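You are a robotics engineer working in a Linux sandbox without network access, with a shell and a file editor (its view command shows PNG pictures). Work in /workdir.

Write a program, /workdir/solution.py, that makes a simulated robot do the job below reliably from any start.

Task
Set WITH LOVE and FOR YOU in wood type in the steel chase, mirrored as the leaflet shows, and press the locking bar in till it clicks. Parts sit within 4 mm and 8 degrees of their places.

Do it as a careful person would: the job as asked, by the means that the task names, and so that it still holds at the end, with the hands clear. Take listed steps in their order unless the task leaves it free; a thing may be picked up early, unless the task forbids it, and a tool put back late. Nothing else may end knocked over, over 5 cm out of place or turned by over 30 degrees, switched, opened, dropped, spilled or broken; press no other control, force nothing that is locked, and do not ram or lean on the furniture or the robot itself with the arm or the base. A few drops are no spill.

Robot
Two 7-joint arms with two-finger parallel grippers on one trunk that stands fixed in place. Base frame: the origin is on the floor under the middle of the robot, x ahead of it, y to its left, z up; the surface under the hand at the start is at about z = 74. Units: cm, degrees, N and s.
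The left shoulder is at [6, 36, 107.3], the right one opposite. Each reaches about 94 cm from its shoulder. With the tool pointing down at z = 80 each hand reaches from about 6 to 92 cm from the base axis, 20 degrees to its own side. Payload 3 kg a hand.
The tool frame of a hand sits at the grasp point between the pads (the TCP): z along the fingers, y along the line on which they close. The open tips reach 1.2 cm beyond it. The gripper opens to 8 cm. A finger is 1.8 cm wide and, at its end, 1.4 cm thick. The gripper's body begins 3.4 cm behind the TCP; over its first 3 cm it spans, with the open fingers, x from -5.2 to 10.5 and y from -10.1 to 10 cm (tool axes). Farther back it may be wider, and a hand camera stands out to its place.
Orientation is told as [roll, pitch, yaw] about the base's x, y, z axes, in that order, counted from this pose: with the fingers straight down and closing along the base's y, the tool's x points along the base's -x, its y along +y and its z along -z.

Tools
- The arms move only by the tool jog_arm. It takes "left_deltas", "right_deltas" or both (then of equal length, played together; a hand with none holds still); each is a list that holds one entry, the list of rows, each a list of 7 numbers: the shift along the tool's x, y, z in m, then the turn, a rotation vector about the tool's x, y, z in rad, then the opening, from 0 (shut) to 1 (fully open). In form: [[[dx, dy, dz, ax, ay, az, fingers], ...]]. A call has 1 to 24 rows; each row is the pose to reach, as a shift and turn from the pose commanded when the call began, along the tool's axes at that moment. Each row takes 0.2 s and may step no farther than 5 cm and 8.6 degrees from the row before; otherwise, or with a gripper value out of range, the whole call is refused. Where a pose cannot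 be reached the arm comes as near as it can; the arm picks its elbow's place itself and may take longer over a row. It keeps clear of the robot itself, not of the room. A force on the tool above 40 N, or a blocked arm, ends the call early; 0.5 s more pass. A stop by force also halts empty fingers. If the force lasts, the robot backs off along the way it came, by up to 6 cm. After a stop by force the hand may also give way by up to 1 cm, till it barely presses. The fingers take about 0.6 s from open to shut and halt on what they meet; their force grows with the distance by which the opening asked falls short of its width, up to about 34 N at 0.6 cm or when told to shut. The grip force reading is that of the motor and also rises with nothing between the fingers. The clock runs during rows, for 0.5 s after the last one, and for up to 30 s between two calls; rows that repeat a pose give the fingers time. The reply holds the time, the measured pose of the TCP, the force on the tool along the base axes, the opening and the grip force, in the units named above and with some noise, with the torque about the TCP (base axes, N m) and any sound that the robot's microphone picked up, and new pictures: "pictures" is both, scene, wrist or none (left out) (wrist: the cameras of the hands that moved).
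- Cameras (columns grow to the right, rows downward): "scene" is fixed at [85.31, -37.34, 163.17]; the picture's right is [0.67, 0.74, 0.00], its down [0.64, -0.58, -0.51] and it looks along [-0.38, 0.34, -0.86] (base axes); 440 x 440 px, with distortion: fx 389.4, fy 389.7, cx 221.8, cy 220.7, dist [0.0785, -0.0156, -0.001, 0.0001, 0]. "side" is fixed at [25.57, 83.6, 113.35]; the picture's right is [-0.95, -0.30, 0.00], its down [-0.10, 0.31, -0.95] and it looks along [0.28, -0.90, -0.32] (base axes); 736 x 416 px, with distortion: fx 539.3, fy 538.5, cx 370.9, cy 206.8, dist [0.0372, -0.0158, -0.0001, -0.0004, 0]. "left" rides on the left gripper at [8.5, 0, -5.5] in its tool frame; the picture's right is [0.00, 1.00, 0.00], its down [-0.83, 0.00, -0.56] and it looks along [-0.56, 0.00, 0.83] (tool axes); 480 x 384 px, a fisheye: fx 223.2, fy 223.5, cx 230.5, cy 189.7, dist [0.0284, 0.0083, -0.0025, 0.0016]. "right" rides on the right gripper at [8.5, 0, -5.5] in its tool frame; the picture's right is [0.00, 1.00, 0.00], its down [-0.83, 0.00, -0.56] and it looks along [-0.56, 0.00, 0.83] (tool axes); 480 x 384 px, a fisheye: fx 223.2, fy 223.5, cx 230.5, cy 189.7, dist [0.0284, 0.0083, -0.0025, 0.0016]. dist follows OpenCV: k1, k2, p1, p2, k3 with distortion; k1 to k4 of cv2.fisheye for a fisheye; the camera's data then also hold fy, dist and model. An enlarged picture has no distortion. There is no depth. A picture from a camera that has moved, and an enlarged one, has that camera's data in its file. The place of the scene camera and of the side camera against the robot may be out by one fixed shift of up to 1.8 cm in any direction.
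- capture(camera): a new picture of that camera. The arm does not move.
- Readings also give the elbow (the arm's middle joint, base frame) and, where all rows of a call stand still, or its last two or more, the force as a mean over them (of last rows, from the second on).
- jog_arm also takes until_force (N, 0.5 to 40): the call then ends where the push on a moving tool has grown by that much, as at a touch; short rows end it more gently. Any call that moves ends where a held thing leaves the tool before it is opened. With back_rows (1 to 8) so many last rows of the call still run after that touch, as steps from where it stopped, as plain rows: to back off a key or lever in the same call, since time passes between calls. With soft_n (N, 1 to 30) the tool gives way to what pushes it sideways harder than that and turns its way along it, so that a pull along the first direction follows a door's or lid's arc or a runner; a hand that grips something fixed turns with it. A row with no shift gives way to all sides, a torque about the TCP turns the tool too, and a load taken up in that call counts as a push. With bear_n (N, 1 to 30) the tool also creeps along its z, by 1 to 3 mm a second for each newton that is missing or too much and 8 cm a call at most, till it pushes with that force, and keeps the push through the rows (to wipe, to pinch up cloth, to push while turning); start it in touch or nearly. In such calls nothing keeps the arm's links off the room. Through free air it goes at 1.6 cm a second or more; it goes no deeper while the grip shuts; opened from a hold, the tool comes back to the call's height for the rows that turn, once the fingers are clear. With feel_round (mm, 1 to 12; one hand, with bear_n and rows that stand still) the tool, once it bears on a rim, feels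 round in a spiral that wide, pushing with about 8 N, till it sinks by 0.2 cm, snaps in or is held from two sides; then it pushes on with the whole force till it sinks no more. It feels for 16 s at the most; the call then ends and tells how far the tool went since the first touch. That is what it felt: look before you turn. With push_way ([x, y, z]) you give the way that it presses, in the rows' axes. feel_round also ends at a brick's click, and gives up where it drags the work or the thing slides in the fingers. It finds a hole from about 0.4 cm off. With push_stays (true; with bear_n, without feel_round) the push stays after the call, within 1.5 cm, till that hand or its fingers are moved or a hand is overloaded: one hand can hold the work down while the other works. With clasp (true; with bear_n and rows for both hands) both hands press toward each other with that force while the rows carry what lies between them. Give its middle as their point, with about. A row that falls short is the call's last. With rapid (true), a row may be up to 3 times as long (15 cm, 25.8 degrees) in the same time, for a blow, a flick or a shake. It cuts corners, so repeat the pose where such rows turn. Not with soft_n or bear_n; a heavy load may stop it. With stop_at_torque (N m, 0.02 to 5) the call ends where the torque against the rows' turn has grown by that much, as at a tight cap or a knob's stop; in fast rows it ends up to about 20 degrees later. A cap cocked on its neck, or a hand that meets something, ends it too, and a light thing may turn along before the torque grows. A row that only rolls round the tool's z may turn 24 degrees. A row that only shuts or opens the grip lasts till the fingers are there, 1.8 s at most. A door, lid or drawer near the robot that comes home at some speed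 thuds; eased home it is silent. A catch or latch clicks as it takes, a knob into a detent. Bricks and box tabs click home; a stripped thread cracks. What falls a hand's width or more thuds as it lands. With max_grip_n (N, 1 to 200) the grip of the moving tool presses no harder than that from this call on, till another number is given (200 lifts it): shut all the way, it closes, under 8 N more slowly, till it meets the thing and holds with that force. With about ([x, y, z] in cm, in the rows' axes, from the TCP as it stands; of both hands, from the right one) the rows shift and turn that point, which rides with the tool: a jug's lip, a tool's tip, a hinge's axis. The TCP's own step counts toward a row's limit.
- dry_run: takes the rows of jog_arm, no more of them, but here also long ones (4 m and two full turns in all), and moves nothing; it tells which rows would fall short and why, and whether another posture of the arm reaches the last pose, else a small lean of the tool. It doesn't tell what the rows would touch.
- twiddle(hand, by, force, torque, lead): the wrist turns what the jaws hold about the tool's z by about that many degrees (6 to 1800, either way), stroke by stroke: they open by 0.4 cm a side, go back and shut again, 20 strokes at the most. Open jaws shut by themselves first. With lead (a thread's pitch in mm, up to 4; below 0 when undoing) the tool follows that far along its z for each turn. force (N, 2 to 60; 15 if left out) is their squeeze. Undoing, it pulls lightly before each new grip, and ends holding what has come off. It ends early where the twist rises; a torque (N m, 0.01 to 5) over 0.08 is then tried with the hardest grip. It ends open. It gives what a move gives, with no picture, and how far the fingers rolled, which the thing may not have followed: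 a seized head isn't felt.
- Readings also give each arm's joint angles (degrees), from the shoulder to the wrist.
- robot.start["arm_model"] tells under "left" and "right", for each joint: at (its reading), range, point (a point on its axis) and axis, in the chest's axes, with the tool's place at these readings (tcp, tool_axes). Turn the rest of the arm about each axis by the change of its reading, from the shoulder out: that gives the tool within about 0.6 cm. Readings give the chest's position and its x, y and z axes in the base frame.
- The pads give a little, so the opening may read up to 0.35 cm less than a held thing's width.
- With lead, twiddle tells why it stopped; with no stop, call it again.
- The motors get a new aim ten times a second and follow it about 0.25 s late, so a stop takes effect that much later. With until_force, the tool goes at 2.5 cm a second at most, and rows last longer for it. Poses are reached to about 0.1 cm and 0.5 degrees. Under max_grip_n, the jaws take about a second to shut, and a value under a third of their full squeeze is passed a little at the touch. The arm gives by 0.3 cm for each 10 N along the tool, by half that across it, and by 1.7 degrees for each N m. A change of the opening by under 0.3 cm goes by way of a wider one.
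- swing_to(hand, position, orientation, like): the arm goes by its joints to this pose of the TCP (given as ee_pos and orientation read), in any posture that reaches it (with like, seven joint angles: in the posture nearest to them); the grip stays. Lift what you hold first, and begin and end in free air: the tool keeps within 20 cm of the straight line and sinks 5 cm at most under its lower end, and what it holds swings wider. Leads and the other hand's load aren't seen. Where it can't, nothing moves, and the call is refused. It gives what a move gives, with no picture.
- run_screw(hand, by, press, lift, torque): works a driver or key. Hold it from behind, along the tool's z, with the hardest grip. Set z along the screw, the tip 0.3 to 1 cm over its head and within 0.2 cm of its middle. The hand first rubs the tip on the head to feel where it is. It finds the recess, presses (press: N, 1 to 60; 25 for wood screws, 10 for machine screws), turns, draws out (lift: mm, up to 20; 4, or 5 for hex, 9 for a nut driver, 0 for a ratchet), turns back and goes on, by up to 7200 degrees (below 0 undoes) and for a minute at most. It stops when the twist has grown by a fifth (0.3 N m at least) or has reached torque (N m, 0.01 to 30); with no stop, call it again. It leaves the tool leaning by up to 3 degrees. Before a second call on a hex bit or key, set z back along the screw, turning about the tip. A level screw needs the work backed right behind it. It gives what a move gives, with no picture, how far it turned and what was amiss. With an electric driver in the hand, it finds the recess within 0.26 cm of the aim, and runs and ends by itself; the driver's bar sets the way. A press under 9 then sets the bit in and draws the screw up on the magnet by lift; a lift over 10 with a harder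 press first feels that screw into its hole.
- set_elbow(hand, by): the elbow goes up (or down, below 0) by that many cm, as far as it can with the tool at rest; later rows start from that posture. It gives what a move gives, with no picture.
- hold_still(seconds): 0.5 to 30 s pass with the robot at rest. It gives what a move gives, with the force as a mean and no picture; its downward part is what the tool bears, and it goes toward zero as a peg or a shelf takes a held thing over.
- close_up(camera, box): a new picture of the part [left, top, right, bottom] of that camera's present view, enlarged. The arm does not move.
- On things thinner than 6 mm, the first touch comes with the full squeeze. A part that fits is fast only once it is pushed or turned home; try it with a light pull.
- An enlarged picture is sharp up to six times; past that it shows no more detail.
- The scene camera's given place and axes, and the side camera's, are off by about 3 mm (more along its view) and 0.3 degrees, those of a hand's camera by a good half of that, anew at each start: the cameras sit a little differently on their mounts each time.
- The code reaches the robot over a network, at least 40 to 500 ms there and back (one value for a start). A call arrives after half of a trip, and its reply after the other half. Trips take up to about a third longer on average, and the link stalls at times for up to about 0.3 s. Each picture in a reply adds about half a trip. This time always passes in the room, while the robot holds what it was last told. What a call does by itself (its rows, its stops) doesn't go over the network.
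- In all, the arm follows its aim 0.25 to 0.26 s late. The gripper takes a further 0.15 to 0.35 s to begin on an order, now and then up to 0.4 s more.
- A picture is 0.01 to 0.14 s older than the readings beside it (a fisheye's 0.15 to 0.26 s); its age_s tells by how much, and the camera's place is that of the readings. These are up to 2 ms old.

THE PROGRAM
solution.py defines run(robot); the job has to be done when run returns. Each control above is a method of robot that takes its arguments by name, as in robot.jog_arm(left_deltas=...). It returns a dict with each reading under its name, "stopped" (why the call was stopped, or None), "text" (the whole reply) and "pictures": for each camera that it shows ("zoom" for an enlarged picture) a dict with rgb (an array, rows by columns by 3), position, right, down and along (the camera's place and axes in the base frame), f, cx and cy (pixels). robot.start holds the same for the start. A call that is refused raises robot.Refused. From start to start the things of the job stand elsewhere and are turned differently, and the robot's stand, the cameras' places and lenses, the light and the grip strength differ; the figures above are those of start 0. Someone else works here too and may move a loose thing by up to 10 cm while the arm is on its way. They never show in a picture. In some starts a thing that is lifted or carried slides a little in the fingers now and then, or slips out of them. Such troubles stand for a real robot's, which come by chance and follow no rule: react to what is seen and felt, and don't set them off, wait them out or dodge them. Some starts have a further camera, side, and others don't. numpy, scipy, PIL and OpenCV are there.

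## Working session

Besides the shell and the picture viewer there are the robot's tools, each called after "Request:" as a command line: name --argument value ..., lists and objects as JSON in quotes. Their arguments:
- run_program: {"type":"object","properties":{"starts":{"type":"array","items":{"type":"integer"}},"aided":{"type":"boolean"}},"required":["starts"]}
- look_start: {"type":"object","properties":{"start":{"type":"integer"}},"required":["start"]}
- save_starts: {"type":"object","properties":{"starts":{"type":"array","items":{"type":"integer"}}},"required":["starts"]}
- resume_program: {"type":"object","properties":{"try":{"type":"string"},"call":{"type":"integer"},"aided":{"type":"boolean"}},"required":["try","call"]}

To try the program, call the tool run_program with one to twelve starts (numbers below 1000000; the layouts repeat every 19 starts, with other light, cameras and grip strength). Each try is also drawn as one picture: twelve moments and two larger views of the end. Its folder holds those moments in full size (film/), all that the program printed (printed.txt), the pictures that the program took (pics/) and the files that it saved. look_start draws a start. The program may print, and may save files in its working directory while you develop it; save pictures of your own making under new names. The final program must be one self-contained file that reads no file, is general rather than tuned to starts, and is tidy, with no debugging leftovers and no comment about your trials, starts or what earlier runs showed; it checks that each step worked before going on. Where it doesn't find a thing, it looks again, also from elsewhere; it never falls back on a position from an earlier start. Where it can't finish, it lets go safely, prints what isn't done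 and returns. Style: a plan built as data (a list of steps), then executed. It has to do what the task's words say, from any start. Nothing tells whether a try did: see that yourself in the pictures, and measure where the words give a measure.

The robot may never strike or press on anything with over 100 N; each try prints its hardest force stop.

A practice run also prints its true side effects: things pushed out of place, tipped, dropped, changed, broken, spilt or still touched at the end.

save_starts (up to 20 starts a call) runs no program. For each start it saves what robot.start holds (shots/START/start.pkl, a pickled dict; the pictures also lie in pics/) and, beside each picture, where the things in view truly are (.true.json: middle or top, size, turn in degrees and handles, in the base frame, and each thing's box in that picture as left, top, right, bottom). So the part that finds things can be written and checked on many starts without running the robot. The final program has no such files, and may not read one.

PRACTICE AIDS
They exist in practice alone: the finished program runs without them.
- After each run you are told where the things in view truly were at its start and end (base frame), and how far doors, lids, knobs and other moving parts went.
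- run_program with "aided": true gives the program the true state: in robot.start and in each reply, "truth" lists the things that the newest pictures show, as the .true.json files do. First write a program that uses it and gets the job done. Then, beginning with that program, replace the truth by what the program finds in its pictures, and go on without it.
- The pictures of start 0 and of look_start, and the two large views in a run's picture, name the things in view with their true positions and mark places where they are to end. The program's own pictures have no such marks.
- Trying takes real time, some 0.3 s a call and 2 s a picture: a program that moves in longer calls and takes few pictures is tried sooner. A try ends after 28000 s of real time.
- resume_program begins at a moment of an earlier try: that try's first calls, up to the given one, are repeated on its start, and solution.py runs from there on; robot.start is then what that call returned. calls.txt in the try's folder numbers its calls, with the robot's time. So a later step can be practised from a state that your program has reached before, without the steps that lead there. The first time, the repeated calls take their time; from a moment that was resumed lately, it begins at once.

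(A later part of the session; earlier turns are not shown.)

```bash
cd /workdir && cat src/h_hand.py src/i_bench.py src/j_ways.py
```

```text
# ---------------------------------------------------------------- a hand

class OutOfReach(Trouble):
    """An arm fell short of a pose."""


@functools.cache
def hand_points(opening):
    """Points on the outside of the fingers and, with some margin, of the rest of the hand."""
    points = []
    for side, up in itertools.product((1, -1), (0, 0.5, 1.0, 1.6, 2.4, 3.4, 4.6)):
        half, thickness = FINGER_WIDTH / 2 + 0.04 * up, FINGER_THICKNESS + 0.1 + 0.25 * up
        points += [(half * a, side * (opening / 2 + thickness * b), TIP - up)
                   for a, b in itertools.product(np.linspace(-1, 1, 5), np.linspace(0, 1, 4))
                   if up == 0 or abs(a) == 1 or b in (0, 1)]
    palm = [(3.6, -9.5), (3.6, -7.5), (3.6, -5.5), (3.2, -4.3), (2.5, -3.1), (0.8, -3.1), (-0.8, -3.1),
            (-2.5, -3.1), (-3.5, -4.3), (-4.5, -5.3), (-5.4, -6.3), (-5.7, -7.8), (-5.8, -9.5)]
    points += [(x, y, z) for x, z in palm for y in np.linspace(-10.6, 10.6, 15)]
    points += itertools.product((5.5, 7.2, 8.9, 10.3), (-2.6, -0.9, 0.9, 2.6), (-4.4, -7.5))
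    points += [(6 * np.cos(a), 6 * np.sin(a), z) for z in (-11.5, -13.5, -16, -20, -25, -30)
               for a in np.linspace(0, 2 * np.pi, 20, endpoint=False)]
    return np.array(points, float)


class Hand:
    def __init__(self, robot, name):
        self.robot, self.name = robot, name
        self.side = 1 if name == 'left' else -1
        self.shoulder = np.add(robot.start['chest position'], robot.start['arm_model'][name]['point'][0])
        self.park = Pose(self.shoulder + (31, 16 * self.side, -4), tool_axes(0))
        self.heard = None                              # the last sound of a catch
        self.read(robot.start)
        self.usual_joints = self.joints
        self.aim = self.pose                           # the pose last commanded
        self.opening = min(self.width, FULL_OPENING)   # the opening last commanded
        self.load = None                               # what it holds, posed in the tool's frame
        self.origin = None                             # where the load lay
        self.awkward = []                              # poses that it has lately fallen short of
        self.is_fresh = False                          # parked, with the arm in its usual posture
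        self.lens = robot.start['pictures'][name]
        self.eye = Eye(self.pose.inverse() @ camera_pose(self.lens))

    def read(self, reply):
        axes = Rotation.from_euler('xyz', reply[f'{self.name}_orientation'], degrees=True)
        self.pose = Pose(np.array(reply[f'{self.name}_ee_pos'], float), axes.as_matrix() @ DOWNWARD)
        self.width = reply[f'{self.name}_gripper_width']
        self.force = np.array(reply[f'{self.name}_wrist_force'])
        self.joints = reply[f'{self.name}_joint angles']
        self.heard = (re.findall('click|snap|pop', reply.get('heard', '')) or [self.heard])[-1]

    def held(self):
        """The load, posed in the room."""
        return replace(self.load, pose=self.pose @ self.load.pose)

    def easy_yaw(self, point):
        """The yaw at which the wrist's last joint is in the middle of its range."""
        return heading(point - self.shoulder) - 45 * self.side

    def twist(self, pose):
        return wrap(heading(pose.R[:, 1]) - 90 - self.easy_yaw(pose.p))

    def may_reach(self, pose):
        """Whether a pose is roughly within the range of the arm and of the wrist's last joint."""
        stretch = np.linalg.norm(pose.backed(WRIST).p - self.shoulder)
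        known_bad = any(np.linalg.norm(pose.p - bad.p) < HOVER + 1
                        and angle_between(pose.R, bad.R) < 20 for bad in self.awkward)
        return abs(self.twist(pose)) < 155 and REACH[0] < stretch < REACH[1] and not known_bad

    def path(self, start, goals, step=4.5, turn_step=8.2):
        """Poses from a start through goals: round the shoulder, turning as the wrist allows."""
        poses = []
        for ends in itertools.pairwise([start, *goals]):
            yaws = [self.easy_yaw(end.p) + self.twist(end) for end in ends]
            way = np.linspace(*(np.r_[end.p, yaw, np.degrees(to_rotvec(tool_axes(yaw).T @ end.R))]
                                for end, yaw in zip(ends, yaws)))
            outward = way[:, :2] - self.shoulder[:2]
            radii = np.linalg.norm(outward, axis=1, keepdims=True)
            way[:, :2] += outward * np.maximum(min(36, *radii[[0, -1], 0]) / radii - 1, 0)
            steps = np.diff(way, axis=0).reshape(-1, 7) / np.repeat([step, turn_step], [3, 4])
            rows = np.r_[0, np.maximum(*(np.linalg.norm(part, axis=1)
                                         for part in (steps[:, :3], steps[:, 3:]))).cumsum()]
            marks = np.linspace(0, rows[-1], int(rows[-1]) + 2)[1:]
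            poses += [Pose(at[:3], tool_axes(at[3]) @ from_rotvec(np.radians(at[4:])))
                      for at in np.transpose([np.interp(marks, rows, part) for part in way.T])]
        return poses

    def deltas(self, poses):
        steps = (self.aim.inverse() @ pose for pose in poses)
        return {f'{self.name}_deltas': [[
            [*(step.p / 100).tolist(), *to_rotvec(step.R).tolist(), self.opening / FULL_OPENING]
            for step in steps]]}

    def try_out(self, goals):
        """What the robot says to going from where the hand is through these poses."""
        poses = self.path(self.aim, goals, step=15, turn_step=45)
        return self.robot.dry_run(**self.deltas(poses[:24]))['text']

    def jog(self, poses, **options):
        """Runs rows through these poses. Tells whether they were stopped."""
        for first in range(0, len(poses), 20):
            reply = self.robot.jog_arm(**self.deltas(poses[first:first + 20]), **options)
            self.read(reply)
            self.is_fresh = False
            self.aim = poses[first:first + 20][-1]
            short = 'out of reach' in reply['text']
            if reply['stopped'] or short or 'bear_n' in options:
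                self.aim = self.pose.shifted(-self.pose.R @ (GIVE * (self.force @ self.pose.R)))
            if reply['stopped'] and self.load:
                self.jog_still(1)
            if self.load and self.width < 0.6:
                lost, self.load = self.load, None
                raise Trouble(f'the {lost.sort} slipped out of the fingers')
            if short:
                self.awkward.append(poses[-1])
                raise OutOfReach(f'the {self.name} arm does not reach where it was sent')
            if reply['stopped']:
                return True
        return False

    def jog_still(self, rows):
        self.read(self.robot.jog_arm(**self.deltas([self.aim] * rows)))

    def move(self, *goals, step=4.5):
        """Goes through free air, with a short halt at each goal."""
        poses = []
        for start, goal in itertools.pairwise([self.aim, *goals]):
            poses += self.path(start, [goal], step) + [goal]
        began = self.aim
        if self.jog(poses) or np.linalg.norm(self.force) > 15:
            back = began.p - self.pose.p
            back /= max(1, np.linalg.norm(back) / 2)
            self.jog(self.path(self.aim, [self.pose.shifted(back)]))
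            raise Trouble(f'the {self.name} hand met something on its way')
        off = np.linalg.norm(self.pose.p - self.aim.p)
        if np.linalg.norm(self.force) < 3:  # the readings tell where the commands really point
            error, share = self.aim.inverse() @ self.pose, 0.4 if off < 0.2 else 0.9
            self.aim = self.aim @ Pose(error.p * share, from_rotvec(to_rotvec(error.R) * share))
        return off

    def settle(self, goal, tolerance=0.07):
        for _ in range(3):
            if self.move(goal, step=2.0) < tolerance and angle_between(self.pose.R, goal.R) < 0.3:
                break

    def feel(self, *goals, force=3.0, step=0.25):
        """Goes slowly and stops at a touch. Tells whether it touched."""
        return self.jog(self.path(self.aim, goals, step, 2.0), until_force=force)

    def is_contorted(self):
        """Whether the elbow or the wrist has rolled far from its usual posture."""
        return abs(self.joints[2]) > 75 or abs(self.joints[4]) > 75

    def swing_to_park(self):
        self.read(self.robot.swing_to(hand=self.name, position=self.park.p.tolist(),
                                      orientation=[0, 0, 0], like=self.usual_joints))
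        self.aim, self.is_fresh = self.pose, True

    def set_opening(self, opening):
        self.opening = float(np.clip(opening, 0, FULL_OPENING))
        self.jog_still(1)

    def expected_view(self, pose):
        """The geometry of the picture that the camera would take with the tool at a pose."""
        return View(self.lens, self.eye, self.width, pose @ self.eye.mount)

    def capture(self):
        return View(self.robot.capture(camera=self.name)['pictures'][self.name], self.eye, self.width)

    def zoom_box(self, points):
        """The square of the picture that holds these points, as far as it shows them."""
        view = self.expected_view(self.pose)
        pixels = view.project(points).clip(0, view.size)
        side = np.clip(np.ptp(pixels, axis=0).max(), 80, view.size)
        low = np.clip((pixels.min(0) + pixels.max(0) - side) / 2, 0, view.size - side)
        return np.r_[low, low + side].astype(int)

    def zoom(self, points):
        reply = self.robot.close_up(camera=self.name, box=self.zoom_box(points).tolist())
        return View(reply['pictures']['zoom'], self.eye, self.width)


# ---------------------------------------------------------------- what is known of the bench

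@dataclass
class Bench:
    chase: Pose
    leaflet: Slab
    mat: Slab = None
    table: Slab = None
    things: list = field(default_factory=list)  # the blocks and bars that have been made out
    lumps: list = field(default_factory=list)   # wood that hasn't

    def fixtures(self):
        table = Slab(self.chase @ Pose(-UP * (TABLE_BELOW + 5)), np.array([90, 90, 5.0]))
        return [table, *chase_walls(self.chase), *filter(None, [self.mat])]

    def others(self, thing):
        return [other for other in self.things if other is not thing]

    def in_chase(self):
        """The things that lie in or on the chase."""
        return [thing for thing in self.things if np.all(
            np.abs(self.chase.into(thing.pose.p))[:2] < CHASE_INSIDE + CHASE_WALL + 0.4)]

    def move_chase(self, chase):
        """Takes note that the chase has moved, with what is in it."""
        for thing in self.in_chase():
            thing.pose = chase @ self.chase.inverse() @ thing.pose
        self.chase = chase

    def floor(self, points):
        """The height of the chase's bed, the mat or the table, whichever is under each point."""
        in_chase = np.all(np.abs(self.chase.into(points))[..., :2] < CHASE_INSIDE, axis=-1)
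        on_mat = np.all(np.abs(self.mat.pose.into(points))[..., :2] < self.mat.half[:2], axis=-1)
        return self.chase.p[2] - np.select([in_chase, on_mat], [CHASE_DEPTH, MAT_BELOW], TABLE_BELOW)

    def room(self, points, but=None, most=2.0):
        """How near points come to anything but one thing, counted up to most."""
        least = min(most, box_distance(points, self.leaflet.pose, self.leaflet.half).min())
        low = points[points[:, 2] < self.chase.p[2] + 3 + most]
        if len(low):
            middle, radius = (low.min(0) + low.max(0)) / 2, np.linalg.norm(np.ptp(low, axis=0)) / 2
            for thing in self.fixtures() + self.others(but) + self.lumps:
                for pose, half in thing.boxes():
                    if np.linalg.norm(pose.p - middle) < radius + np.linalg.norm(half) + least:
                        least = min(least, box_distance(low, pose, half).min())
        return least

    def grid(self, centre=None, half=(25, 58)):
        """Points a little over the floor, round a centre or all over the work area."""
        centre = self.chase.out((-2, 0, 0)) if centre is None else centre
        grid = level_grid(centre[:2], half, 0, 0.25)
        grid[..., 2] = (self.floor(grid) if self.mat else self.chase.p[2] - MAT_BELOW) + 0.6
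        return grid

    def is_seated(self, thing):
        """Whether a thing is a block that stands on the bed of the chase."""
        at = self.chase.into(thing.pose.p)
        return (thing.sort in SORTS and np.all(np.abs(at[:2]) < CHASE_INSIDE)
                and thing.pose.R[2, 2] > 0.98 and at[2] - thing.half[2] < -0.1)

    def prior(self, thing):
        """Where a thing lies flat its height is that of the floor; else it is about as it was."""
        pose, slopes = thing.pose, np.abs(thing.pose.R[2])
        height = thing.half[slopes.argmax()]
        floor = self.floor(pose.out(box_corners(0.7 * thing.half))).max()
        if self.is_seated(thing):
            flat = Pose(np.r_[pose.p[:2], self.chase.p[2] - CHASE_DEPTH + height],
                        least_turn(pose.R[:, 2], UP) @ pose.R)
            return near(flat, (0.3, 0.15, 0.005), (0.1, 0.1, 2), self.chase.R)
        if slopes @ thing.half < height + 0.2 and abs(pose.p[2] - height - floor) < 0.25:
            return resting(floor, 0.005)
        if thing.sort in BARS:
            return near(pose, (0.5, 0.5, 0.1), (2, 1, 4), pose.R)
        return near(pose, (0.3, 0.3, 0.08), (1, 2, 4))

    def isolate(self, views, thing):
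        """What close views show of a block, without what hides it or adjoins it.

        Of a block in the chase only the top counts, since its sides are in deep shade."""
        if thing.sort in BARS:
            return views
        part, others = Cutout(views[0], thing.pose.p, 3.0), self.others(thing)
        if self.is_seated(thing):
            top = Slab(thing.pose.raised(thing.half[2]), thing.half * (1, 1, 0))
            part.usable &= part.cover([top], 4) > 0
            return [part]
        toward = unit((part.pose.p - thing.pose.p) * (1, 1, 0))
        probes = thing.pose.p + np.outer((0.2, -0.2), toward)
        nearer = [other for other in others + chase_walls(self.chase)[:4]
                  if np.subtract(*box_distance(probes, *other.boxes()[0])) < 0.1]
        own = cv2.erode(part.cover([thing], 0), np.ones((7, 7)))
        part.usable &= (part.cover(nearer) == 0) & (part.cover(others) <= own)
        return [part]

    def measure(self, thing, views):
        """Brings a thing's pose up to date from close views. Tells whether they show it."""
        was, tries = thing.pose, [(thing.most_misfit, thing.pose)]
        shifts, reaches = (0,), (0.7, 0.5, 0.3, 0.15, 0.1)
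        if self.is_seated(thing):
            shifts, reaches = (0, 0.5, -0.5, 1, -1, 1.5), (0.4, 0.3, 0.15, 0.1)
        for shift in shifts if views else ():
            thing.pose = was.shifted(self.chase.R[:, 0] * shift)
            thing.pose = thing.fitted(self.isolate(views, thing), reaches, self.prior(thing)).pose
            tries.append((thing.misfit(self.isolate(views, thing)) + 0.02 * abs(shift), thing.pose))
        misfit, thing.pose = min(tries, key=lambda pair: pair[0])
        return misfit < thing.most_misfit

    def shown(self, view, points):
        """Whether these points are over the table and a view shows them, clear of the leaflet."""
        sheet, half = self.leaflet.pose, self.leaflet.half
        lens, ends = sheet.into(view.pose.p), sheet.into(points)
        share = (lens[2] - half[2]) / np.maximum(lens[2] - ends[..., 2:], 1e-6)
        crossing = np.abs(lens + share * (ends - lens))[..., :2]
        hidden = (share[..., 0] < 1) & np.all(crossing < half[:2] + 1, axis=-1)
        if self.table:
            hidden |= box_distance(points, self.table.pose, self.table.half) > -1
        return view.shows(points) & ~hidden

    def forget_missing(self, view):
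        """Forgets the things that a picture shows to be gone from where they were."""
        for thing in set(self.things) - set(self.in_chase()):
            corners = thing.pose.out(box_corners(thing.half))
            if self.shown(view, corners).all() and view.sharpness(thing.pose.p) > 6.5:
                own = (view.cover([thing], 0) > 0) & (view.cover(self.others(thing), 0) == 0)
                if own.sum() > 60 and view.map(thing.material)[own].mean() < 0.2:
                    self.things.remove(thing)

    def strange_wood(self, view):
        """Patches of wood in a picture that belong to nothing known, as points in the room."""
        grid = self.grid()
        wood = view.map('wood') * (1 - view.cover(self.things))
        mask = morph((view.sample(wood, grid) > 0.5) & self.shown(view, grid), cv2.MORPH_CLOSE, 5)
        return [part for part in patches(morph(mask, cv2.MORPH_OPEN, 3), grid) if len(part) > 20]

    def lowest_pose(self, bar):
        """How a bar comes to rest where it is: flat, or draped over the edge of the mat."""
        flat = Pose(bar.pose.p * (1, 1, 0), turn('z', heading(bar.pose.R[:, 0])))
        under = level_grid((0, 0), bar.half[:2] - 0.4, 1, 0.1).reshape(-1, 3)
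        *slopes, height = linprog(UP, -under, -self.floor(flat.out(under)), bounds=(None, None)).x
        normal = flat.R @ unit(UP - (*slopes, 0))
        return Pose(flat.p + UP * (height + bar.half[2]), least_turn(UP, normal) @ flat.R)

    def add_bars(self, views):
        for sort in BARS.keys() - {thing.sort for thing in self.things}:
            bar = spot_bar(sort, views, self.grid())
            if not bar:
                continue
            for reaches in ((1.0, 0.7), (0.5, 0.3), (0.3, 0.2)):
                pose = self.lowest_pose(bar)
                bar = Bar(sort, pose).fitted(views, reaches,
                                             near(pose, (2, 2, 0.01), (0.2, 0.1, 10), pose.R))
            propped = bar.fitted(views, (1.0, 0.7, 0.5, 0.3, 0.2),
                                 near(bar.pose, (2, 2, 1), (0.2, 5, 10), bar.pose.R))
            if propped.pose.p[2] > bar.pose.p[2] + 0.3 and propped.misfit(views) < bar.misfit(views):
                bar = propped
            self.things.append(bar)

    def add_blocks(self, wide, sharp, grid):
        """Adds the new blocks that stand on a grid. What can't be made out is kept as a lump."""
        shown = np.array([self.shown(view, grid) for view in wide])
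        untried, failed = np.ones(grid.shape[:2]), []
        while True:
            votes = block_votes(wide, grid, shown, self.things) * untried
            if votes.max() < 0.2:
                break
            seed = grid[np.unravel_index(votes.argmax(), votes.shape)] - UP * 0.6
            untried *= np.linalg.norm((grid - seed)[..., :2], axis=-1) > 1.3
            if not self.add_block(sharp, seed):
                failed.append(seed)
        for seed in failed:
            if self.room(seed[None] + UP) > 0.5 and not self.add_block(sharp, seed):
                self.lumps.append(Slab(Pose(seed + UP * 1.4), np.array([1.5, 1.5, 1.4])))

    def add_block(self, views, seed):
        parts = cutouts(views, seed + UP, self.things)
        block = identify(parts, seed)
        if not block or np.any(np.abs(block.pose.p - seed - UP * 1.3) > (2.5, 2.5, 1.6)):
            return False
        if any(box_distance(block.pose.p, *thing.boxes()[0]) < 0.2 for thing in self.things):
            return False
        self.things.append(block.fitted(parts, (0.15, 0.1), self.prior(block)))
        return True


# ---------------------------------------------------------------- ways to take hold and put down

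@dataclass
class Carry:
    hand: Hand
    thing: object
    hold: Pose       # the tool in the thing's frame, as it lies
    load: Pose       # the thing in the tool's frame, once the fingers have shut
    target: Pose     # where the thing goes
    opening: float = FULL_OPENING

    @property
    def take(self):
        return self.thing.pose @ self.hold

    @property
    def leave(self):
        return self.target @ self.load.inverse()


def look_alikes(thing):
    """The turns of a thing's own frame after which it looks the same."""
    flips = [np.eye(3), turn('z', 180), turn('x', 180), turn('y', 180)]
    return flips[:4 if thing.sort == SPACE else 2 if thing.sort in (*BARS, 'I', 'O') else 1]


def axes_closing_along(direction, lean=0.0):
    """The tool as upright as this closing direction allows, then leaned."""
    down = unit(direction * direction[2] - UP)
    return np.stack([np.cross(direction, down), direction, down], axis=1) @ turn('y', lean)


def away(tool, by):
    """A tool pose lifted in the plane of its pads."""
    return tool.shifted(-axes_closing_along(tool.R[:, 1])[:, 2] * by)


def nearest_axis(axes, direction):
    both = np.hstack([axes, -axes])
    return both[:, np.argmax(direction @ both)]


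def fit_fingers(bench, carry, slack=0.0):
    """Finds an opening with which the hand gets to its hold. Tells whether there is one."""
    take, thing = carry.take, carry.thing
    if abs(take.R[2, 1]) > 0.55 or not carry.hand.may_reach(take):
        return False
    width = 2 * np.abs(carry.hold.R[:, 1]) @ thing.half if thing.sort != LOCKING_BAR else KNOB_WIDTH
    for margin, wanted in ((1.6, 0.15), (1.0, 0.15), (0.6, 0.1), (0.45, 0.05)):
        points = hand_points(round(width + margin, 1))
        if all(bench.room(away(take, by).out(points), thing) > wanted - slack + 0.05 * by
               for by in (0, 1, 2.5, HOVER)):
            carry.opening = width + margin
            return True
    return False


def setting_carries(bench, hands, thing, step):
    """The carries that take a thing straight to its place in the chase, the best first."""
    targets = step.places(bench.chase, thing)
    for hand, (along, high, yaw), target in itertools.product(hands, step.holds(), targets):
        leave = bench.chase @ Pose(np.array([step.x, step.y, high - CHASE_DEPTH]) + along,
                                   tool_axes(yaw))
        carry = Carry(hand, thing, target.inverse() @ leave, leave.inverse() @ target, target)
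        if carry.take.R[2, 2] < -0.8 and hand.may_reach(leave) and fit_fingers(bench, carry):
            yield carry


def ways_to_draw(bench, hands, bar, step):
    """Sideways shifts of a bar, over a free and level floor, after which it can be taken."""
    rest = replace(bench, things=bench.others(bar))
    for far, side in itertools.product((2, 3.5), (1, -1)):
        strip = level_grid((0, side * (bar.half[1] + far / 2)), (bar.half[0], far / 2), 0, 0.5)
        swept, way = bar.pose.out(strip.reshape(-1, 3)), bar.pose.R[:, 1] * side * far
        on_table = box_distance(swept, bench.table.pose, bench.table.half).max() < -1
        drawn = replace(bar, pose=bar.pose.shifted(way))
        if on_table and np.ptp(bench.floor(swept)) == 0 and rest.room(swept) > 0.3:
            if any(setting_carries(rest, hands, drawn, step)):
                yield way


def free_spots(bench, thing):
    """Points of the mat with room round them, the best first."""
    spots = bench.mat.pose.out(level_grid((0, 0), bench.mat.half[:2] - 3, bench.mat.half[2], 1.5))
    spots = spots.reshape(-1, 3)
    room = np.min([box_distance(spots + UP * 0.5, *box)
                   for other in chase_walls(bench.chase) + bench.others(thing) + bench.lumps
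                   for box in other.boxes()], axis=0)
    room = np.minimum(room, box_distance(spots, bench.leaflet.pose, bench.leaflet.half) - 9)
    score = np.minimum(room, 5.5) - 0.05 * np.linalg.norm(spots - thing.pose.p, axis=1)
    return spots[[k for k in np.argsort(-score)[:60:4] if room[k] > 2.5]]


def free_holds(thing, flip):
    """Holds on a block as cost, closing direction, and the leans to take it and to leave it."""
    axes = thing.pose.R
    directions = [(0.0, axes[:, k] * sign) for k in range(3) for sign in (1, -1)]
    if flip:
        leans = [(-35, 50), (-30, 50), (-25, 50), (-20, 50), (-35, 40), (-15, 55)]
        options = [(abs(abs(a - b) - 82) / 10, a, b) for pair in leans for a, b in (pair, pair[::-1])]
    else:
        options = [(abs(lean) / 15, lean, lean) for lean in (0, -15, 15, -30, 30, 45)]
        for yaw in range(0, 360, 10):
            direction = turn('z', yaw)[:, 0]
            askew = np.degrees(np.arccos(min(1, direction @ nearest_axis(axes, direction))))
            directions.append((1 + askew / 6, direction))
    holds = [(cost + more, direction, *leans) for cost, direction in directions
             for more, *leans in options if abs(direction[2]) < 0.55]
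    return sorted(holds, key=lambda hold: hold[0])


def staging_carries(bench, hands, thing, flip):
    """The carries that take a block to a free spot; with flip they turn its face upward."""
    spots = free_spots(bench, thing)
    for (_, closing, first, last), hand in itertools.product(free_holds(thing, flip), hands):
        squared = least_turn(nearest_axis(thing.pose.R, closing), closing) @ thing.pose.R
        take_axes = axes_closing_along(closing, first)
        in_hand = take_axes.T @ squared
        tipped = tool_axes(0, last) @ in_hand
        righting = least_turn(nearest_axis(tipped, UP), UP)
        rise = (righting @ tipped)[2, 2]
        if flip and (abs(rise) if thing.sort == SPACE else rise) < squared[2, 2] + 0.5:
            continue
        if not flip:
            tipped = righting @ tipped
        for back in (0.5, 0.8, 1.1, 1.35, np.abs(in_hand[2]) @ thing.half + TIP - 0.55)[:5 - flip]:
            take = Pose(thing.pose.p, take_axes).backed(back)
            carry = Carry(hand, thing, thing.pose.inverse() @ take, Pose(UP * back, in_hand), None)
            if fit_fingers(bench, carry) and fit_landing(bench, carry, tipped, spots):
                yield carry
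                break


def fit_landing(bench, carry, axes, spots):
    """Finds a spot and a yaw at which to put a block down. Tells whether there are any."""
    height = np.abs(axes[2]) @ carry.thing.half
    points = hand_points(round(carry.opening + 0.6, 1))
    spine = np.linspace(-1, 1, 15)[:, None] * (carry.thing.half[0], 0, 0)
    yaws = sorted(range(0, 360, 20), key=lambda yaw: abs(wrap(heading(axes[:, 1]) + yaw)))
    for spot, yaw in itertools.product(spots, yaws):
        carry.target = Pose(spot + UP * height, turn('z', yaw) @ axes)
        leave = carry.leave
        if leave.out(points)[:, 2].min() < spot[2] + 0.2:
            return False
        easy = abs(carry.hand.twist(leave)) < 120 and carry.hand.may_reach(leave.shifted((-4, 0, 4)))
        if easy and all(bench.room(part, carry.thing) > wanted for part, wanted in (
                (leave.out(points), 0.19), (leave.out(points[points[:, 2] < -1]), 0.5),
                (carry.target.out(spine) * (1, 1, 0) + UP * (spot[2] + 2), 1.95))):
            return True
    return False
```

```bash
cd /workdir && cat src/k_work.py
```

```text
# ---------------------------------------------------------------- getting about and looking

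class Looker:
    """Moves the hands safely and keeps the knowledge of the bench up to date."""

    def __init__(self, robot):
        self.left, self.right = self.hands = Hand(robot, 'left'), Hand(robot, 'right')
        self.bench = None

    def hands_for(self, point):
        """Both hands, the one that has the point at the easier distance first."""
        return sorted(self.hands, key=lambda hand: abs(np.linalg.norm(point - hand.shoulder) - 55))

    def room(self, hand, pose):
        points = hand_points(round(max(hand.width, hand.opening), 1))
        if hand.load:
            points = np.vstack([points, hand.load.pose.out(box_corners(hand.load.half))])
        return self.bench.room(pose.out(points))

    def routes(self, hand, goal):
        """Ways to a pose: straight, higher up and further in, and by the chase's corners."""
        start = hand.aim
        yield [goal]
        for back, height in itertools.product((0, 5, 10, 20), (8, 14)):
            level = self.bench.chase.p[2] + height
            rise, fall = (end.raised(max(0, level - end.p[2])) for end in (start, goal))
            inward = self.bench.chase.R @ (-back, 0, 0)
            yield [rise.shifted(inward), fall.shifted(inward), goal]
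            yield [rise, rise.shifted(inward), fall.shifted(inward), fall, goal]
        straight, corners = [start, *hand.path(start, [goal])], []
        for point in self.bench.chase.out(box_corners(np.r_[CHASE_INSIDE + 4, 0])[::2]):
            point[2] = max(start.p[2], goal.p[2])
            nearest = min(straight, key=lambda pose: np.linalg.norm(pose.p - point))
            corners.append(Pose(point, nearest.R))
        yield from sorted(([*way, goal] for count in (1, 2)
                           for way in itertools.permutations(filter(hand.may_reach, corners), count)),
                          key=lambda way: len(hand.path(start, way, 2.0)))

    def passes_over_type(self, hand, route):
        """Whether the load would be carried over the blocks in the chase."""
        blocks = [thing.pose.p for thing in self.bench.in_chase() if thing.sort in SORTS]
        if not (hand.load and blocks):
            return False
        track = np.array([pose.out(hand.load.pose.p) for pose in hand.path(hand.aim, route, 2.0)])
        gaps = np.linalg.norm((track[:, None] - blocks)[..., :2], axis=-1).min(axis=1)
        return gaps.min() < min(gaps[0], gaps[-1], 3.5) - 0.8

    def travel(self, hand, goal):
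        """Takes a hand to a pose, clear of everything."""
        wanted = min(1.5, self.room(hand, hand.aim), self.room(hand, goal)) - 0.1
        free, spare = itertools.tee(
            route for route in self.routes(hand, goal)
            if all(self.room(hand, pose) > wanted for pose in hand.path(hand.aim, route, 2.5)))
        good = (route for route in free if not self.passes_over_type(hand, route)
                and (len(route) == 1 or 'fall short' not in hand.try_out(route)))
        route = next(itertools.chain(good, spare), None)
        if not route:
            raise Trouble(f'the {hand.name} hand has no free way')
        hand.move(*route)

    def park(self, hand):
        """Takes a hand out of the way, and its arm back to the usual posture."""
        try:
            if np.linalg.norm(hand.aim.p - hand.park.p) > 2:
                self.travel(hand, hand.park)
            if hand.is_contorted():
                hand.swing_to_park()
        except OutOfReach:
            for shift in ((-3, 0, 6), (0, 0, 6), (-3, 0, 0)) * 3:
                if self.bench.room(hand.aim.out(hand_points(FULL_OPENING)), most=12) < 12:
                    with contextlib.suppress(OutOfReach):
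                        hand.move(hand.aim.shifted(shift))
            hand.swing_to_park()

    def make_ready(self, hand):
        """Gives a hand the bench to itself."""
        for each in self.hands:
            if each is not hand or each.is_contorted() and not each.load:
                self.park(each)

    def reaches(self, hand, goals):
        """Whether a hand can go through these poses, if need be by starting afresh from its park."""
        self.make_ready(hand)
        verdict = hand.try_out(goals)
        if 'another posture' in verdict and not hand.is_fresh:
            self.park(hand)
            hand.swing_to_park()
            verdict = hand.try_out(goals)
        return 'fall short' not in verdict

    def stand_at(self, hand, poses):
        """Takes a hand to the first of these poses that is free. Tells whether one was."""
        free = (pose for pose in poses if hand.may_reach(pose) and self.room(hand, pose) > 1.5)
        for pose in itertools.islice(free, 6):
            if self.reaches(hand, [pose]):
                self.travel(hand, pose)
                return True
        return False

    def stand_by_chase(self, hand, offset, yaw, lean=0):
        """Stands at an offset from the chase, mirrored for the right hand, or a bit further back."""
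        x, y, z = offset
        return self.stand_at(hand, (self.bench.chase @ Pose(
            np.array([x - back, y * hand.side, z]), tool_axes(-hand.side * yaw, lean))
            for back in (0, 3, 6, 10)))

    def find_fixtures(self):
        """Finds the chase and the leaflet from well in front of them."""
        hand, views, chase = self.right, [], None
        self.left.move(self.left.park)
        for y, height in ((20, -6), (48, -6), (34, 2), (6, -2)):
            hand.move(Pose(hand.shoulder + (32, y, height), tool_axes(0, -33)))
            views.append(hand.capture())
            chase = chase or spot_chase(views[-1], TABLE_HEIGHT + TABLE_BELOW)
            if chase and len(views) > 1:
                hand.eye.tint = mat_colour(views[0], chase)
                leaflet = find_leaflet(views, chase)
                if leaflet:
                    self.bench = Bench(chase, leaflet)
                    return
        raise Trouble('the chase and the leaflet were not found')

    def chase_views(self, hand):
        """Views of the chase from all round."""
        bench, views = self.bench, []
        corners = box_corners(np.r_[CHASE_INSIDE + CHASE_WALL + 1, 0])
        hand.opening = FULL_OPENING
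        for station in CHASE_STATIONS:
            if self.stand_by_chase(hand, *station):
                if not views:
                    view = hand.capture()
                    if not bench.mat or not shows_chase(view, bench.chase, bench.things):
                        bench.move_chase(spot_chase(view, bench.chase.p[2]) or bench.chase)
                    if not bench.mat:
                        hand.eye.tint = mat_colour(view, bench.chase)
                views.append(hand.zoom(bench.chase.out(corners)))
        if not views:
            raise Trouble('the chase is out of sight')
        return views

    def measure_chase(self):
        """Measures the chase with both hands; the first time also how their cameras really sit."""
        bench, was, first_time = self.bench, self.bench.chase, not self.bench.mat
        views = self.chase_views(self.right) + self.chase_views(self.left)
        bench.move_chase(align_chase(views, bench.chase, bench.things))
        if first_time:
            bed = self.touch_bed(self.left)
            bench.move_chase(bench.chase.raised(bed + CHASE_DEPTH - bench.chase.p[2]))
        seen, error = fit_chase(views, bench.chase, bench.things,
                                (0.5, 0.4, 0.3, 0.2, 0.12, 0.1, 0.1), calibrate=first_time)
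        has_moved = np.linalg.norm(seen.p - was.p) > 0.1 or angle_between(seen.R, was.R) > 0.3
        bench.move_chase(seen if error < CHASE_ERROR and (first_time or has_moved) else was)
        if error >= CHASE_ERROR:
            raise Trouble('the chase could not be measured')

    def touch_bed(self, hand):
        """The height of the chase's bed, as felt by the shut fingers."""
        over = self.bench.chase @ Pose(UP * (TIP + 3), tool_axes(-90 * hand.side))
        hand.opening = 0
        self.travel(hand, over)
        if not hand.feel(over.raised(-6)):
            raise Trouble('the bed of the chase was not felt')
        hand.jog([hand.aim] * 4, bear_n=2)
        height = hand.pose.p[2] - TIP
        hand.move(over)
        return height

    def zoom_on_strangers(self, hand, view):
        """Enlarged pictures of the unknown wood on the hand's side of the table."""
        def span(points):
            return np.ptp(view.project(points), axis=0).max()

        groups = []
        for part in self.bench.strange_wood(view):
            if self.bench.chase.into(part)[:, 1].mean() * hand.side < -3:
                continue
            around = part.mean(axis=0) + box_corners(np.r_[np.ptp(part, axis=0)[:2] / 2 + 0.7, 1.3])
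            group = min(groups, key=lambda group: span(np.vstack([*group, around])), default=None)
            if group and span(np.vstack([*group, around])) < 110:
                group.append(around)
            else:
                groups.append([around])
        return [hand.zoom(np.vstack(group)) for group in groups]

    def survey(self):
        """Looks over the whole table, and closely at whatever is new on it."""
        bench, wide, sharp = self.bench, [], []
        for hand in sorted(self.hands, key=lambda hand: -np.linalg.norm(hand.aim.p - hand.park.p)):
            hand.opening = FULL_OPENING
            for offset, yaw in SURVEY_STATIONS:
                if self.stand_by_chase(hand, offset, yaw):
                    wide.append(hand.capture())
                    bench.forget_missing(wide[-1])
                    sharp += self.zoom_on_strangers(hand, wide[-1])
        if not bench.mat:
            bench.mat, bench.table = find_mat_and_table(wide, bench.chase)
        bench.lumps, known = [], list(bench.things)
        bench.add_bars(wide)
        bench.add_blocks(wide, sharp, bench.grid())
        doubtful = [thing for thing in bench.things if thing not in known and thing.sort not in BARS
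                    and (thing.rivals or thing.pose.R[2, 2] < 0.99)]
        for thing in sorted(doubtful + bench.lumps, key=lambda thing: thing.pose.p[1]):
            if thing in bench.things + bench.lumps:
                self.study(thing)

    def study(self, thing):
        """Looks at a block from four sides and makes it out anew. Gives what it found there."""
        bench, point = self.bench, thing.pose.p
        hand, views = self.hands_for(point)[0], []
        hand.opening = FULL_OPENING
        for side in sorted((-128, -43, 43, 128), reverse=hand.twist(hand.aim) > 0):
            poses = (Pose(point, tool_axes(hand.easy_yaw(point) + side + aside)) @ Pose(offset)
                     for offset, aside in itertools.product(STUDY_OFFSETS, (0, 20, -20)))
            if self.stand_at(hand, poses):
                views.append(hand.zoom(point + box_corners(np.array([3.8, 3.8, 1.5]))))
        if len(views) < 2:
            return []
        bench.things = bench.others(thing)
        known = len(bench.things)
        bench.lumps = [lump for lump in bench.lumps if np.linalg.norm(lump.pose.p - point) > 2]
        bench.add_blocks(views, views, bench.grid(point, (2.5, 2.5)))
        for block in bench.things[known:]:
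            block.is_studied = True
        return bench.things[known:]

    def close_views(self, hand, thing):
        """Enlarged pictures of a thing from where the hand is."""
        if thing.sort not in BARS:
            return [hand.zoom(thing.pose.out(box_corners(thing.half + 1.2)))]
        parts = thing.pose.out(np.outer((-1, 0, 1), (thing.half[0] - 2, 0, 0)))
        return [hand.zoom(part + box_corners(np.array([2.8, 2.8, 1.0])))
                for part in parts[hand.expected_view(hand.pose).shows(parts)]]

    def confirm(self, hand, thing):
        """Measures a thing again from close by. Tells whether it is what it was taken for."""
        views = self.close_views(hand, thing)
        if not self.bench.measure(thing, views):
            if not self.bench.is_seated(thing):
                self.bench.things.remove(thing)
            raise Trouble(f'the {thing.sort} is not where it was')
        if thing.sort in BARS or thing.is_studied or self.bench.is_seated(thing):
            return True
        return not thing.is_misread(self.bench.isolate(views, thing))

    def inspect_form(self):
        """Measures every block in the chase again, and forgets those that aren't to be seen."""
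        bench = self.bench
        due = [thing for thing in bench.in_chase() if thing.sort in SORTS] or bench.in_chase()
        hand = self.hands_for(bench.chase.p)[0]
        hand.opening = FULL_OPENING
        for (x, aside, yaw), y in itertools.product(PROOF_STATIONS, (-6, 0, 6)):
            close = [thing for thing in due if abs(bench.chase.into(thing.pose.p)[1] - y) < 3.5]
            if close and self.stand_by_chase(hand, (x, y * hand.side + aside, 9), yaw):
                due = [thing for thing in due if thing not in close
                       or not bench.measure(thing, self.close_views(hand, thing))]
        bench.things = [thing for thing in bench.things if thing not in due]

    def look_in_hand(self, hand):
        """Measures how the load sits between the pads."""
        held = hand.held()
        views = self.bench.isolate(self.close_views(hand, held), held)
        spin = {LOCKING_BAR: 5, SPACING_BAR: 0.3}.get(held.sort, 0.1)
        prior = near(held.pose, (0.3, 0.02, 0.05), (0.1, 1, spin), hand.pose.R)
        found = views and held.fitted(views, (0.4, 0.2, 0.1, 0.1), prior)
        if (not found or found.misfit(views) > held.most_misfit
                or np.linalg.norm(found.pose.p - held.pose.p) > 0.25):
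            raise Trouble(f'the {held.sort} has slid in the fingers')
        hand.load.pose = hand.pose.inverse() @ found.pose
```

```bash
cd /workdir && cat src/l_set.py
```

```text
# ---------------------------------------------------------------- the job

@dataclass
class Step:
    """A part and its place in the chase's frame."""
    sort: str
    x: float
    y: float = 0.0
    ends_line: bool = False

    def places(self, chase, thing):
        """The poses in which a thing is home."""
        home = np.array([self.x, self.y, thing.half[2] - CHASE_DEPTH])
        return [chase @ Pose(home, turn('z', -90) @ alike) for alike in look_alikes(thing)]

    def is_met_by(self, chase, thing):
        """The far line may stand out a little: the locking bar pushes it home."""
        play, askew = (FAR_PLAY, 13) if self.x == FAR_LINE else ((0, 0), 7)
        for place in self.places(chase, thing) if thing.sort == self.sort else ():
            off = (thing.pose.p - place.p) @ chase.R
            off[0] -= np.clip(off[0], *play)
            if np.linalg.norm(off) < 0.38 and angle_between(thing.pose.R, place.R) < askew:
                return True
        return False

    def holds(self):
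        """Where the tool may be when the part is home: offset, height over the bed, and yaw."""
        if self.sort == SPACING_BAR:
            return [(np.array([0, -along * np.sign(yaw), 0]), 1.5, yaw)
                    for along in (1, 2.5, -1, 4, -3) for yaw in (90, -90)]
        if self.sort == LOCKING_BAR:
            return [(np.array([0.25, 0, 0]), 2.75, yaw) for yaw in (0, 180)]
        off_neighbour = max(0, FINGER_WIDTH / 2 + 0.25 - body_half(self.sort)[0])
        return [(np.array([0, off_neighbour, 0]), 2.6, yaw) for yaw in (90, -90)]


def line(sorts, x):
    """The steps for a line. Seen from the robot it runs from right to left, as type does."""
    widths = np.array([2 * body_half(sort)[0] for sort in sorts])
    gap = (2 * CHASE_INSIDE[1] - widths.sum()) / (len(sorts) + 1)
    middles = np.cumsum(widths + gap) - widths / 2 - CHASE_INSIDE[1]
    return [Step(sort, x, y, y == middles[-1]) for sort, y in zip(sorts, middles)]


PLAN = [
    Step(SPACING_BAR, NOTCH_X),
    *line([*'WITH', SPACE, *'LOVE'], FAR_LINE),
    *line([HEART, *'FOR', SPACE, *'YOU', HEART], NEAR_LINE),
    Step(LOCKING_BAR, LOCKING_X),
]
WANTED = {step.sort for step in PLAN} - BARS.keys()


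class Typesetter(Looker):
    def __init__(self, robot):
        super().__init__(robot)
        self.setbacks = []  # the step at which each came
        self.chase_in_doubt, self.is_locked = True, False

    def is_home(self, thing, steps):
        if thing.sort == LOCKING_BAR:
            return self.is_locked and PLAN[-1] in steps
        return any(step.is_met_by(self.bench.chase, thing) for step in steps)

    def open_steps(self):
        things = self.bench.things if self.bench else []
        return [step for step in PLAN if not any(self.is_home(thing, [step]) for thing in things)]

    def loose(self):
        return [thing for thing in self.bench.things if not self.is_home(thing, PLAN)]

    def choose(self, sort):
        """The loose thing that is most likely of this sort and the least trouble."""
        def doubt(thing):
            rivals = [rival.sort for rival in thing.rivals]
            if thing.sort == sort:
                return bool(rivals) + 0.5 * (thing.pose.R[2, 2] < 0.99) - 2 * (thing in self.bench.in_chase())
            return 2 if sort in rivals else np.inf

        def study_the_like():
            for thing in self.loose():
                if sort in SORTS and thing.sort in SORTS and not thing.is_studied:
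                    if abs(thing.half[0] - body_half(sort)[0]) < 0.16 and thing in self.bench.things:
                        self.study(thing)

        for search in (lambda: None, self.survey, study_the_like):
            search()
            best = min(self.loose(), key=doubt, default=None)
            if best and doubt(best) < np.inf:
                return best
        lying = [thing for thing in self.loose() if not thing.upright and sort in SORTS]
        if not lying:
            raise Trouble(f'no {sort} was found')
        return min(lying, key=lambda thing: abs(thing.half[0] - body_half(sort)[0]))

    def first_in_reach(self, carries):
        for carry in itertools.islice(carries, 12):
            hover = away(carry.take, HOVER)
            if self.reaches(carry.hand, [hover, carry.take, hover, carry.leave.raised(HOVER),
                                         carry.leave]):
                return carry
        return None

    def pick(self, carry):
        hand, thing = carry.hand, carry.thing
        hand.opening = carry.opening
        self.travel(hand, away(carry.take, HOVER))
        if not self.confirm(hand, thing):
            self.study(thing)
            return False
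        if not fit_fingers(self.bench, carry, slack=0.07):
            return False
        hand.opening, take = carry.opening, carry.take
        hand.settle(away(take, 2.2))
        if hand.feel(take):
            hand.awkward.append(take)
            raise Trouble(f'the fingers met something on the way to the {thing.sort}')
        hand.settle(take)
        hand.set_opening(0)
        hand.jog_still(2)
        width = KNOB_WIDTH if thing.sort == LOCKING_BAR else 2 * np.abs(carry.load.R[1]) @ thing.half
        if not width - 0.45 < hand.width < carry.opening - 0.2:
            hand.set_opening(carry.opening)
            raise Trouble(f'the fingers did not get hold of the {thing.sort}')
        self.bench.things.remove(thing)
        missed = hand.pose.into(take.p) * (1, 0, 1)
        hand.load, hand.origin = replace(thing, pose=carry.load.shifted(missed)), thing.pose
        hand.move(away(take, 1.5), away(take, HOVER), step=1.5)
        return True

    def let_go(self, hand, opening):
        """Opens the fingers and lifts them clear. Gives the thing as it was left."""
        thing, hand.load = hand.held(), None
        self.bench.things.append(thing)
        hand.set_opening(hand.width - 0.4)
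        hand.set_opening(opening)
        hand.move(away(hand.aim, 2), step=0.6)
        hand.move(away(hand.aim, HOVER - 2))
        return thing

    def put_down(self, hand, target):
        """Puts the load down on the mat and looks how it has come to lie."""
        self.travel(hand, (target @ hand.load.pose.inverse()).raised(HOVER - 1))
        hand.move((target @ hand.load.pose.inverse()).raised(2.5))
        hand.feel(hand.aim.raised(-3.2), force=2.5)
        thing = self.let_go(hand, hand.width + 1.2)
        if thing.sort not in BARS:
            for block in self.study(thing):
                block.is_staged = True

    def way_to_stage(self, block):
        """A carry that brings a block into the open, and face up if that can be done as well."""
        hands = self.hands_for(block.pose.p)
        sure_of_face = all(rival.pose.R[:, 2] @ block.pose.R[:, 2] > 0.8 for rival in block.rivals)
        for flip in (True, False):
            if not flip or not block.upright and (sure_of_face or block.is_staged):
                carry = self.first_in_reach(staging_carries(self.bench, hands, block, flip))
                if carry:
                    return carry
        return None

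    def draw_out(self, bar):
        """Bears on the spacing bar with shut fingers and draws it to where it can be taken."""
        hand = self.hands_for(bar.pose.p)[0]
        way = next(ways_to_draw(self.bench, self.hands, bar, PLAN[0]), None)
        overs = [Pose(bar.pose.p + UP * HOVER, tool_axes(heading(bar.pose.R[:, 0]) + side))
                 for side in (90, -90)]
        hand.opening = 0
        if way is None or not self.stand_at(hand, sorted(overs, key=lambda p: abs(hand.twist(p)))):
            return False
        self.confirm(hand, bar)
        top = Pose(bar.pose.p + UP * (bar.half[2] + TIP), hand.aim.R)
        hand.settle(top.raised(1.5))
        if not hand.feel(top.raised(-0.5)):
            raise Trouble(f'the {bar.sort} was not felt')
        start = hand.aim
        hand.jog([start] * 4 + hand.path(start, [start.shifted(way)], step=0.25), bear_n=6)
        hand.move(hand.aim.raised(HOVER - 2), step=0.6)
        bar.pose = bar.pose.shifted(way)
        self.confirm(hand, bar)
        return True

    def stage(self, thing):
        """Brings a thing into the open or, if that can't be done, one of its neighbours."""
        def distance(other):
            return box_distance(other.pose.p, thing.pose, thing.half)

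        if thing.sort == SPACING_BAR and self.draw_out(thing):
            return
        for block in sorted(self.loose(), key=distance):
            in_the_way = block.sort in WANTED and distance(block) < 6 and not block.is_staged
            if in_the_way or block is thing and block.sort not in BARS:
                carry = self.way_to_stage(block)
                if carry:
                    if self.pick(carry):
                        self.put_down(carry.hand, carry.target)
                    return
        raise Trouble(f'there is no way to take hold of the {thing.sort}')

    def fetch(self, step):
        """Gets the part of a step into a hand, held so that it can go in."""
        for _ in range(8):
            thing = self.choose(step.sort)
            strays = [other for other in self.loose()
                      if other is not thing and other in self.bench.in_chase() and other.sort in SORTS]
            carry = not strays and thing.sort == step.sort and self.first_in_reach(
                setting_carries(self.bench, self.hands_for(thing.pose.p), thing, step))
            if not carry:
                self.stage([*strays, thing][0])
            elif self.pick(carry):
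                return carry
        raise Trouble(f'the {step.sort} could not be taken up the right way')

    def over(self, carry, x, y, z, yaw=0.0):
        """The tool's pose that has the load at an offset from its place, in the chase's axes."""
        place = Pose(carry.target.p + self.bench.chase.R @ (x, y, z), turn('z', yaw) @ carry.target.R)
        return place @ carry.hand.load.pose.inverse()

    def height(self, carry):
        """How high the load is over its place."""
        return carry.hand.held().pose.p[2] - carry.target.p[2]

    def bring_over(self, step, carry, aside):
        """Brings the load near its place, and from there checks it and the chase."""
        hand = carry.hand
        self.travel(hand, self.over(carry, aside, 0, 4.5))
        self.look_in_hand(hand)
        self.chase_in_doubt = True
        if step not in self.setbacks:
            if not shows_chase(hand.capture(), self.bench.chase, [*self.bench.things, hand.held()]):
                raise Trouble('the chase is not where it was')

    def wiggle(self, carry, y, offsets, depth):
        """Bears lightly on the load and works it about till it is down to a depth."""
        hand = carry.hand
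        for first in range(0, len(offsets), 4):
            level = self.height(carry)
            if depth < level < 2 * CHASE_DEPTH:
                hand.jog([self.over(carry, dx, y + dy, level, yaw)
                          for dx, dy, yaw in offsets[first:first + 4] for _ in range(2)], bear_n=4)
        if 0.15 < self.height(carry) < 2 * CHASE_DEPTH:
            hand.jog([self.over(carry, 0, y, self.height(carry))] * 6, bear_n=7)
        if self.height(carry) > BELOW_RIM:
            raise Trouble(f'the {hand.load.sort} does not go down into the chase')

    def leave_in_place(self, step, hand, opening):
        """Lets go of the load and checks that it sits in its place."""
        thing = self.let_go(hand, opening)
        self.confirm(hand, thing)
        if not step.is_met_by(self.bench.chase, thing):
            raise Trouble(f'the {thing.sort} does not sit in its place')

    def lay_spacing_bar(self, step, carry):
        hand = carry.hand
        self.bring_over(step, carry, 0)
        hand.settle(self.over(carry, 0, 0, 1.7), 0.04)
        hand.feel(self.over(carry, 0, 0, -0.3), step=0.1)
        self.wiggle(carry, 0, spiral(0.25, 0.25, 0.8, 96), depth=0.25)
        self.leave_in_place(step, hand, 3.0)

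    def set_block(self, step, carry):
        """Comes down a little aside of the neighbour, and then closes up to it."""
        hand, ledge = carry.hand, CHASE_DEPTH + 0.2
        self.bring_over(step, carry, 2.8 * np.sign(step.x))
        ahead = carry.target.p + self.bench.chase.R @ (0, hand.load.half[0] + 0.6, 1)
        gap = 0.3 * (self.bench.room(ahead[None]) > 0.3)
        aside, entry = -0.15 * (step.x < 0), -0.12 if step.ends_line else gap
        hand.settle(self.over(carry, aside, gap, 3.1))
        if not hand.feel(self.over(carry, aside, gap, ledge)):
            hand.feel(self.over(carry, 0, entry, ledge), force=8, step=0.15)
            hand.feel(self.over(carry, 0, entry, -0.3), step=0.15)
        self.wiggle(carry, entry, spiral(0.25, 0.25, 0, 40), depth=BELOW_RIM)
        hand.feel(self.over(carry, 0, 0, self.height(carry) + 0.04), force=8, step=0.1)
        self.leave_in_place(step, hand, BLOCK_DEPTH + 0.4)

    def lock(self, step, carry):
        """Comes down behind the far line, pushes that home with the bar, and presses the bar in."""
        hand, ledge = carry.hand, CHASE_DEPTH + 0.25
        self.bring_over(step, carry, 2.0)
        hand.settle(self.over(carry, 2.0, 0, 2.9))
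        if hand.feel(self.over(carry, 2.0, 0, ledge)):
            raise Trouble(f'the {step.sort} met something on its way down')
        hand.feel(self.over(carry, -0.08, 0, ledge), force=4, step=0.12)
        for block in self.bench.in_chase():
            stands_out = self.bench.chase.into(block.pose.p)[0] - FAR_LINE - FAR_PLAY[0]
            block.pose = block.pose.shifted(-self.bench.chase.R[:, 0] * max(stands_out, 0))
        hand.settle(self.over(carry, 0, 0, ledge), 0.04)
        hand.heard = None
        hand.feel(self.over(carry, 0, 0, -0.3), step=0.1)
        self.wiggle(carry, 0, spiral(0.15, 0.25, 0.6, 48), depth=0.6)
        for force in (15, 22, 30, 30):
            if hand.heard in (None, 'pop'):
                hand.jog([hand.aim] * 8, bear_n=force)
        if hand.heard in (None, 'pop'):
            raise Trouble(f'the {step.sort} did not click')
        self.is_locked = True
        hand.jog([hand.aim] * 4, bear_n=3)
        self.let_go(hand, 3.5)

    def carry_out(self, step):
        if step.sort == LOCKING_BAR:
            self.inspect_form()
            if self.open_steps() != [step]:
                raise Trouble('a block has come out of its place')
        actions = {SPACING_BAR: self.lay_spacing_bar, LOCKING_BAR: self.lock}
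        actions.get(step.sort, self.set_block)(step, self.fetch(step))
        self.chase_in_doubt = False
        for hand in self.hands:
            hand.awkward.clear()

    def put_aside(self, hand):
        """Puts the load on a free spot of the mat, or else back where it lay."""
        thing = hand.held()
        carry = Carry(hand, thing, hand.load.pose.inverse(), hand.load.pose, None, hand.width)
        flat = least_turn(nearest_axis(thing.pose.R, UP), UP) @ thing.pose.R
        spots = free_spots(self.bench, thing)
        found = any(fit_landing(self.bench, carry, axes, spots) for axes in (flat, hand.origin.R))
        self.put_down(hand, carry.target if found else hand.origin)

    def clear_hands(self):
        """Lifts the hands off whatever they were at, and puts down what they hold."""
        for hand in self.hands:
            if self.room(hand, hand.aim) < 1.5:
                hand.move(away(hand.aim, 4), step=0.6)
            if hand.load:
                self.put_aside(hand)

    def take_stock(self):
        """Finds out, with empty hands, where everything is."""
        if not self.bench:
            self.find_fixtures()
        self.clear_hands()
        if self.chase_in_doubt:
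            self.measure_chase()
            self.chase_in_doubt = False
        self.inspect_form()
        self.survey()

    def work(self):
        """Carries out the first open step till none is left, taking stock after each setback."""
        stock_is_due = True
        while not self.is_locked:
            try:
                if stock_is_due:
                    self.take_stock()
                    stock_is_due = False
                self.carry_out(self.open_steps()[0])
            except Trouble as trouble:
                print(f'Trouble: {trouble}.')
                stock_is_due = True
                self.setbacks += self.open_steps()[:1]
                if any(self.setbacks.count(step) > MOST_SETBACKS for step in self.setbacks):
                    return
        self.inspect_form()

    def leave_off(self):
        """Ends with the hands empty and clear."""
        for hand in self.hands:
            with contextlib.suppress(Trouble):
                self.clear_hands()
            if hand.load:
                with contextlib.suppress(Trouble):
                    hand.feel(hand.aim.raised(TABLE_HEIGHT - hand.aim.p[2]))
                    self.let_go(hand, hand.width + 1.2)
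            with contextlib.suppress(Trouble):
                self.park(hand)


def spiral(x, y, yaw, count):
    """Offsets that swing wider and wider in x, y and yaw, each at its own pace."""
    paces, swings = np.array([1.3, 0.47, 0.8]), np.array([x, y, yaw])
    return [(0.25 + 0.75 * k / count) * swings * np.sin(paces * k) for k in range(1, count + 1)]


def run(robot):
    setter = Typesetter(robot)
    for part in (setter.work, setter.leave_off):
        try:
            part()
        except (Trouble, robot.Refused) as trouble:
            print(f'Stopped: {trouble}.')
        if not setter.bench:
            break
    left = [step.sort for step in setter.open_steps()]
    print(f'Not in place: {", ".join(left)}.' if left else 'Both lines are set and locked.')
```

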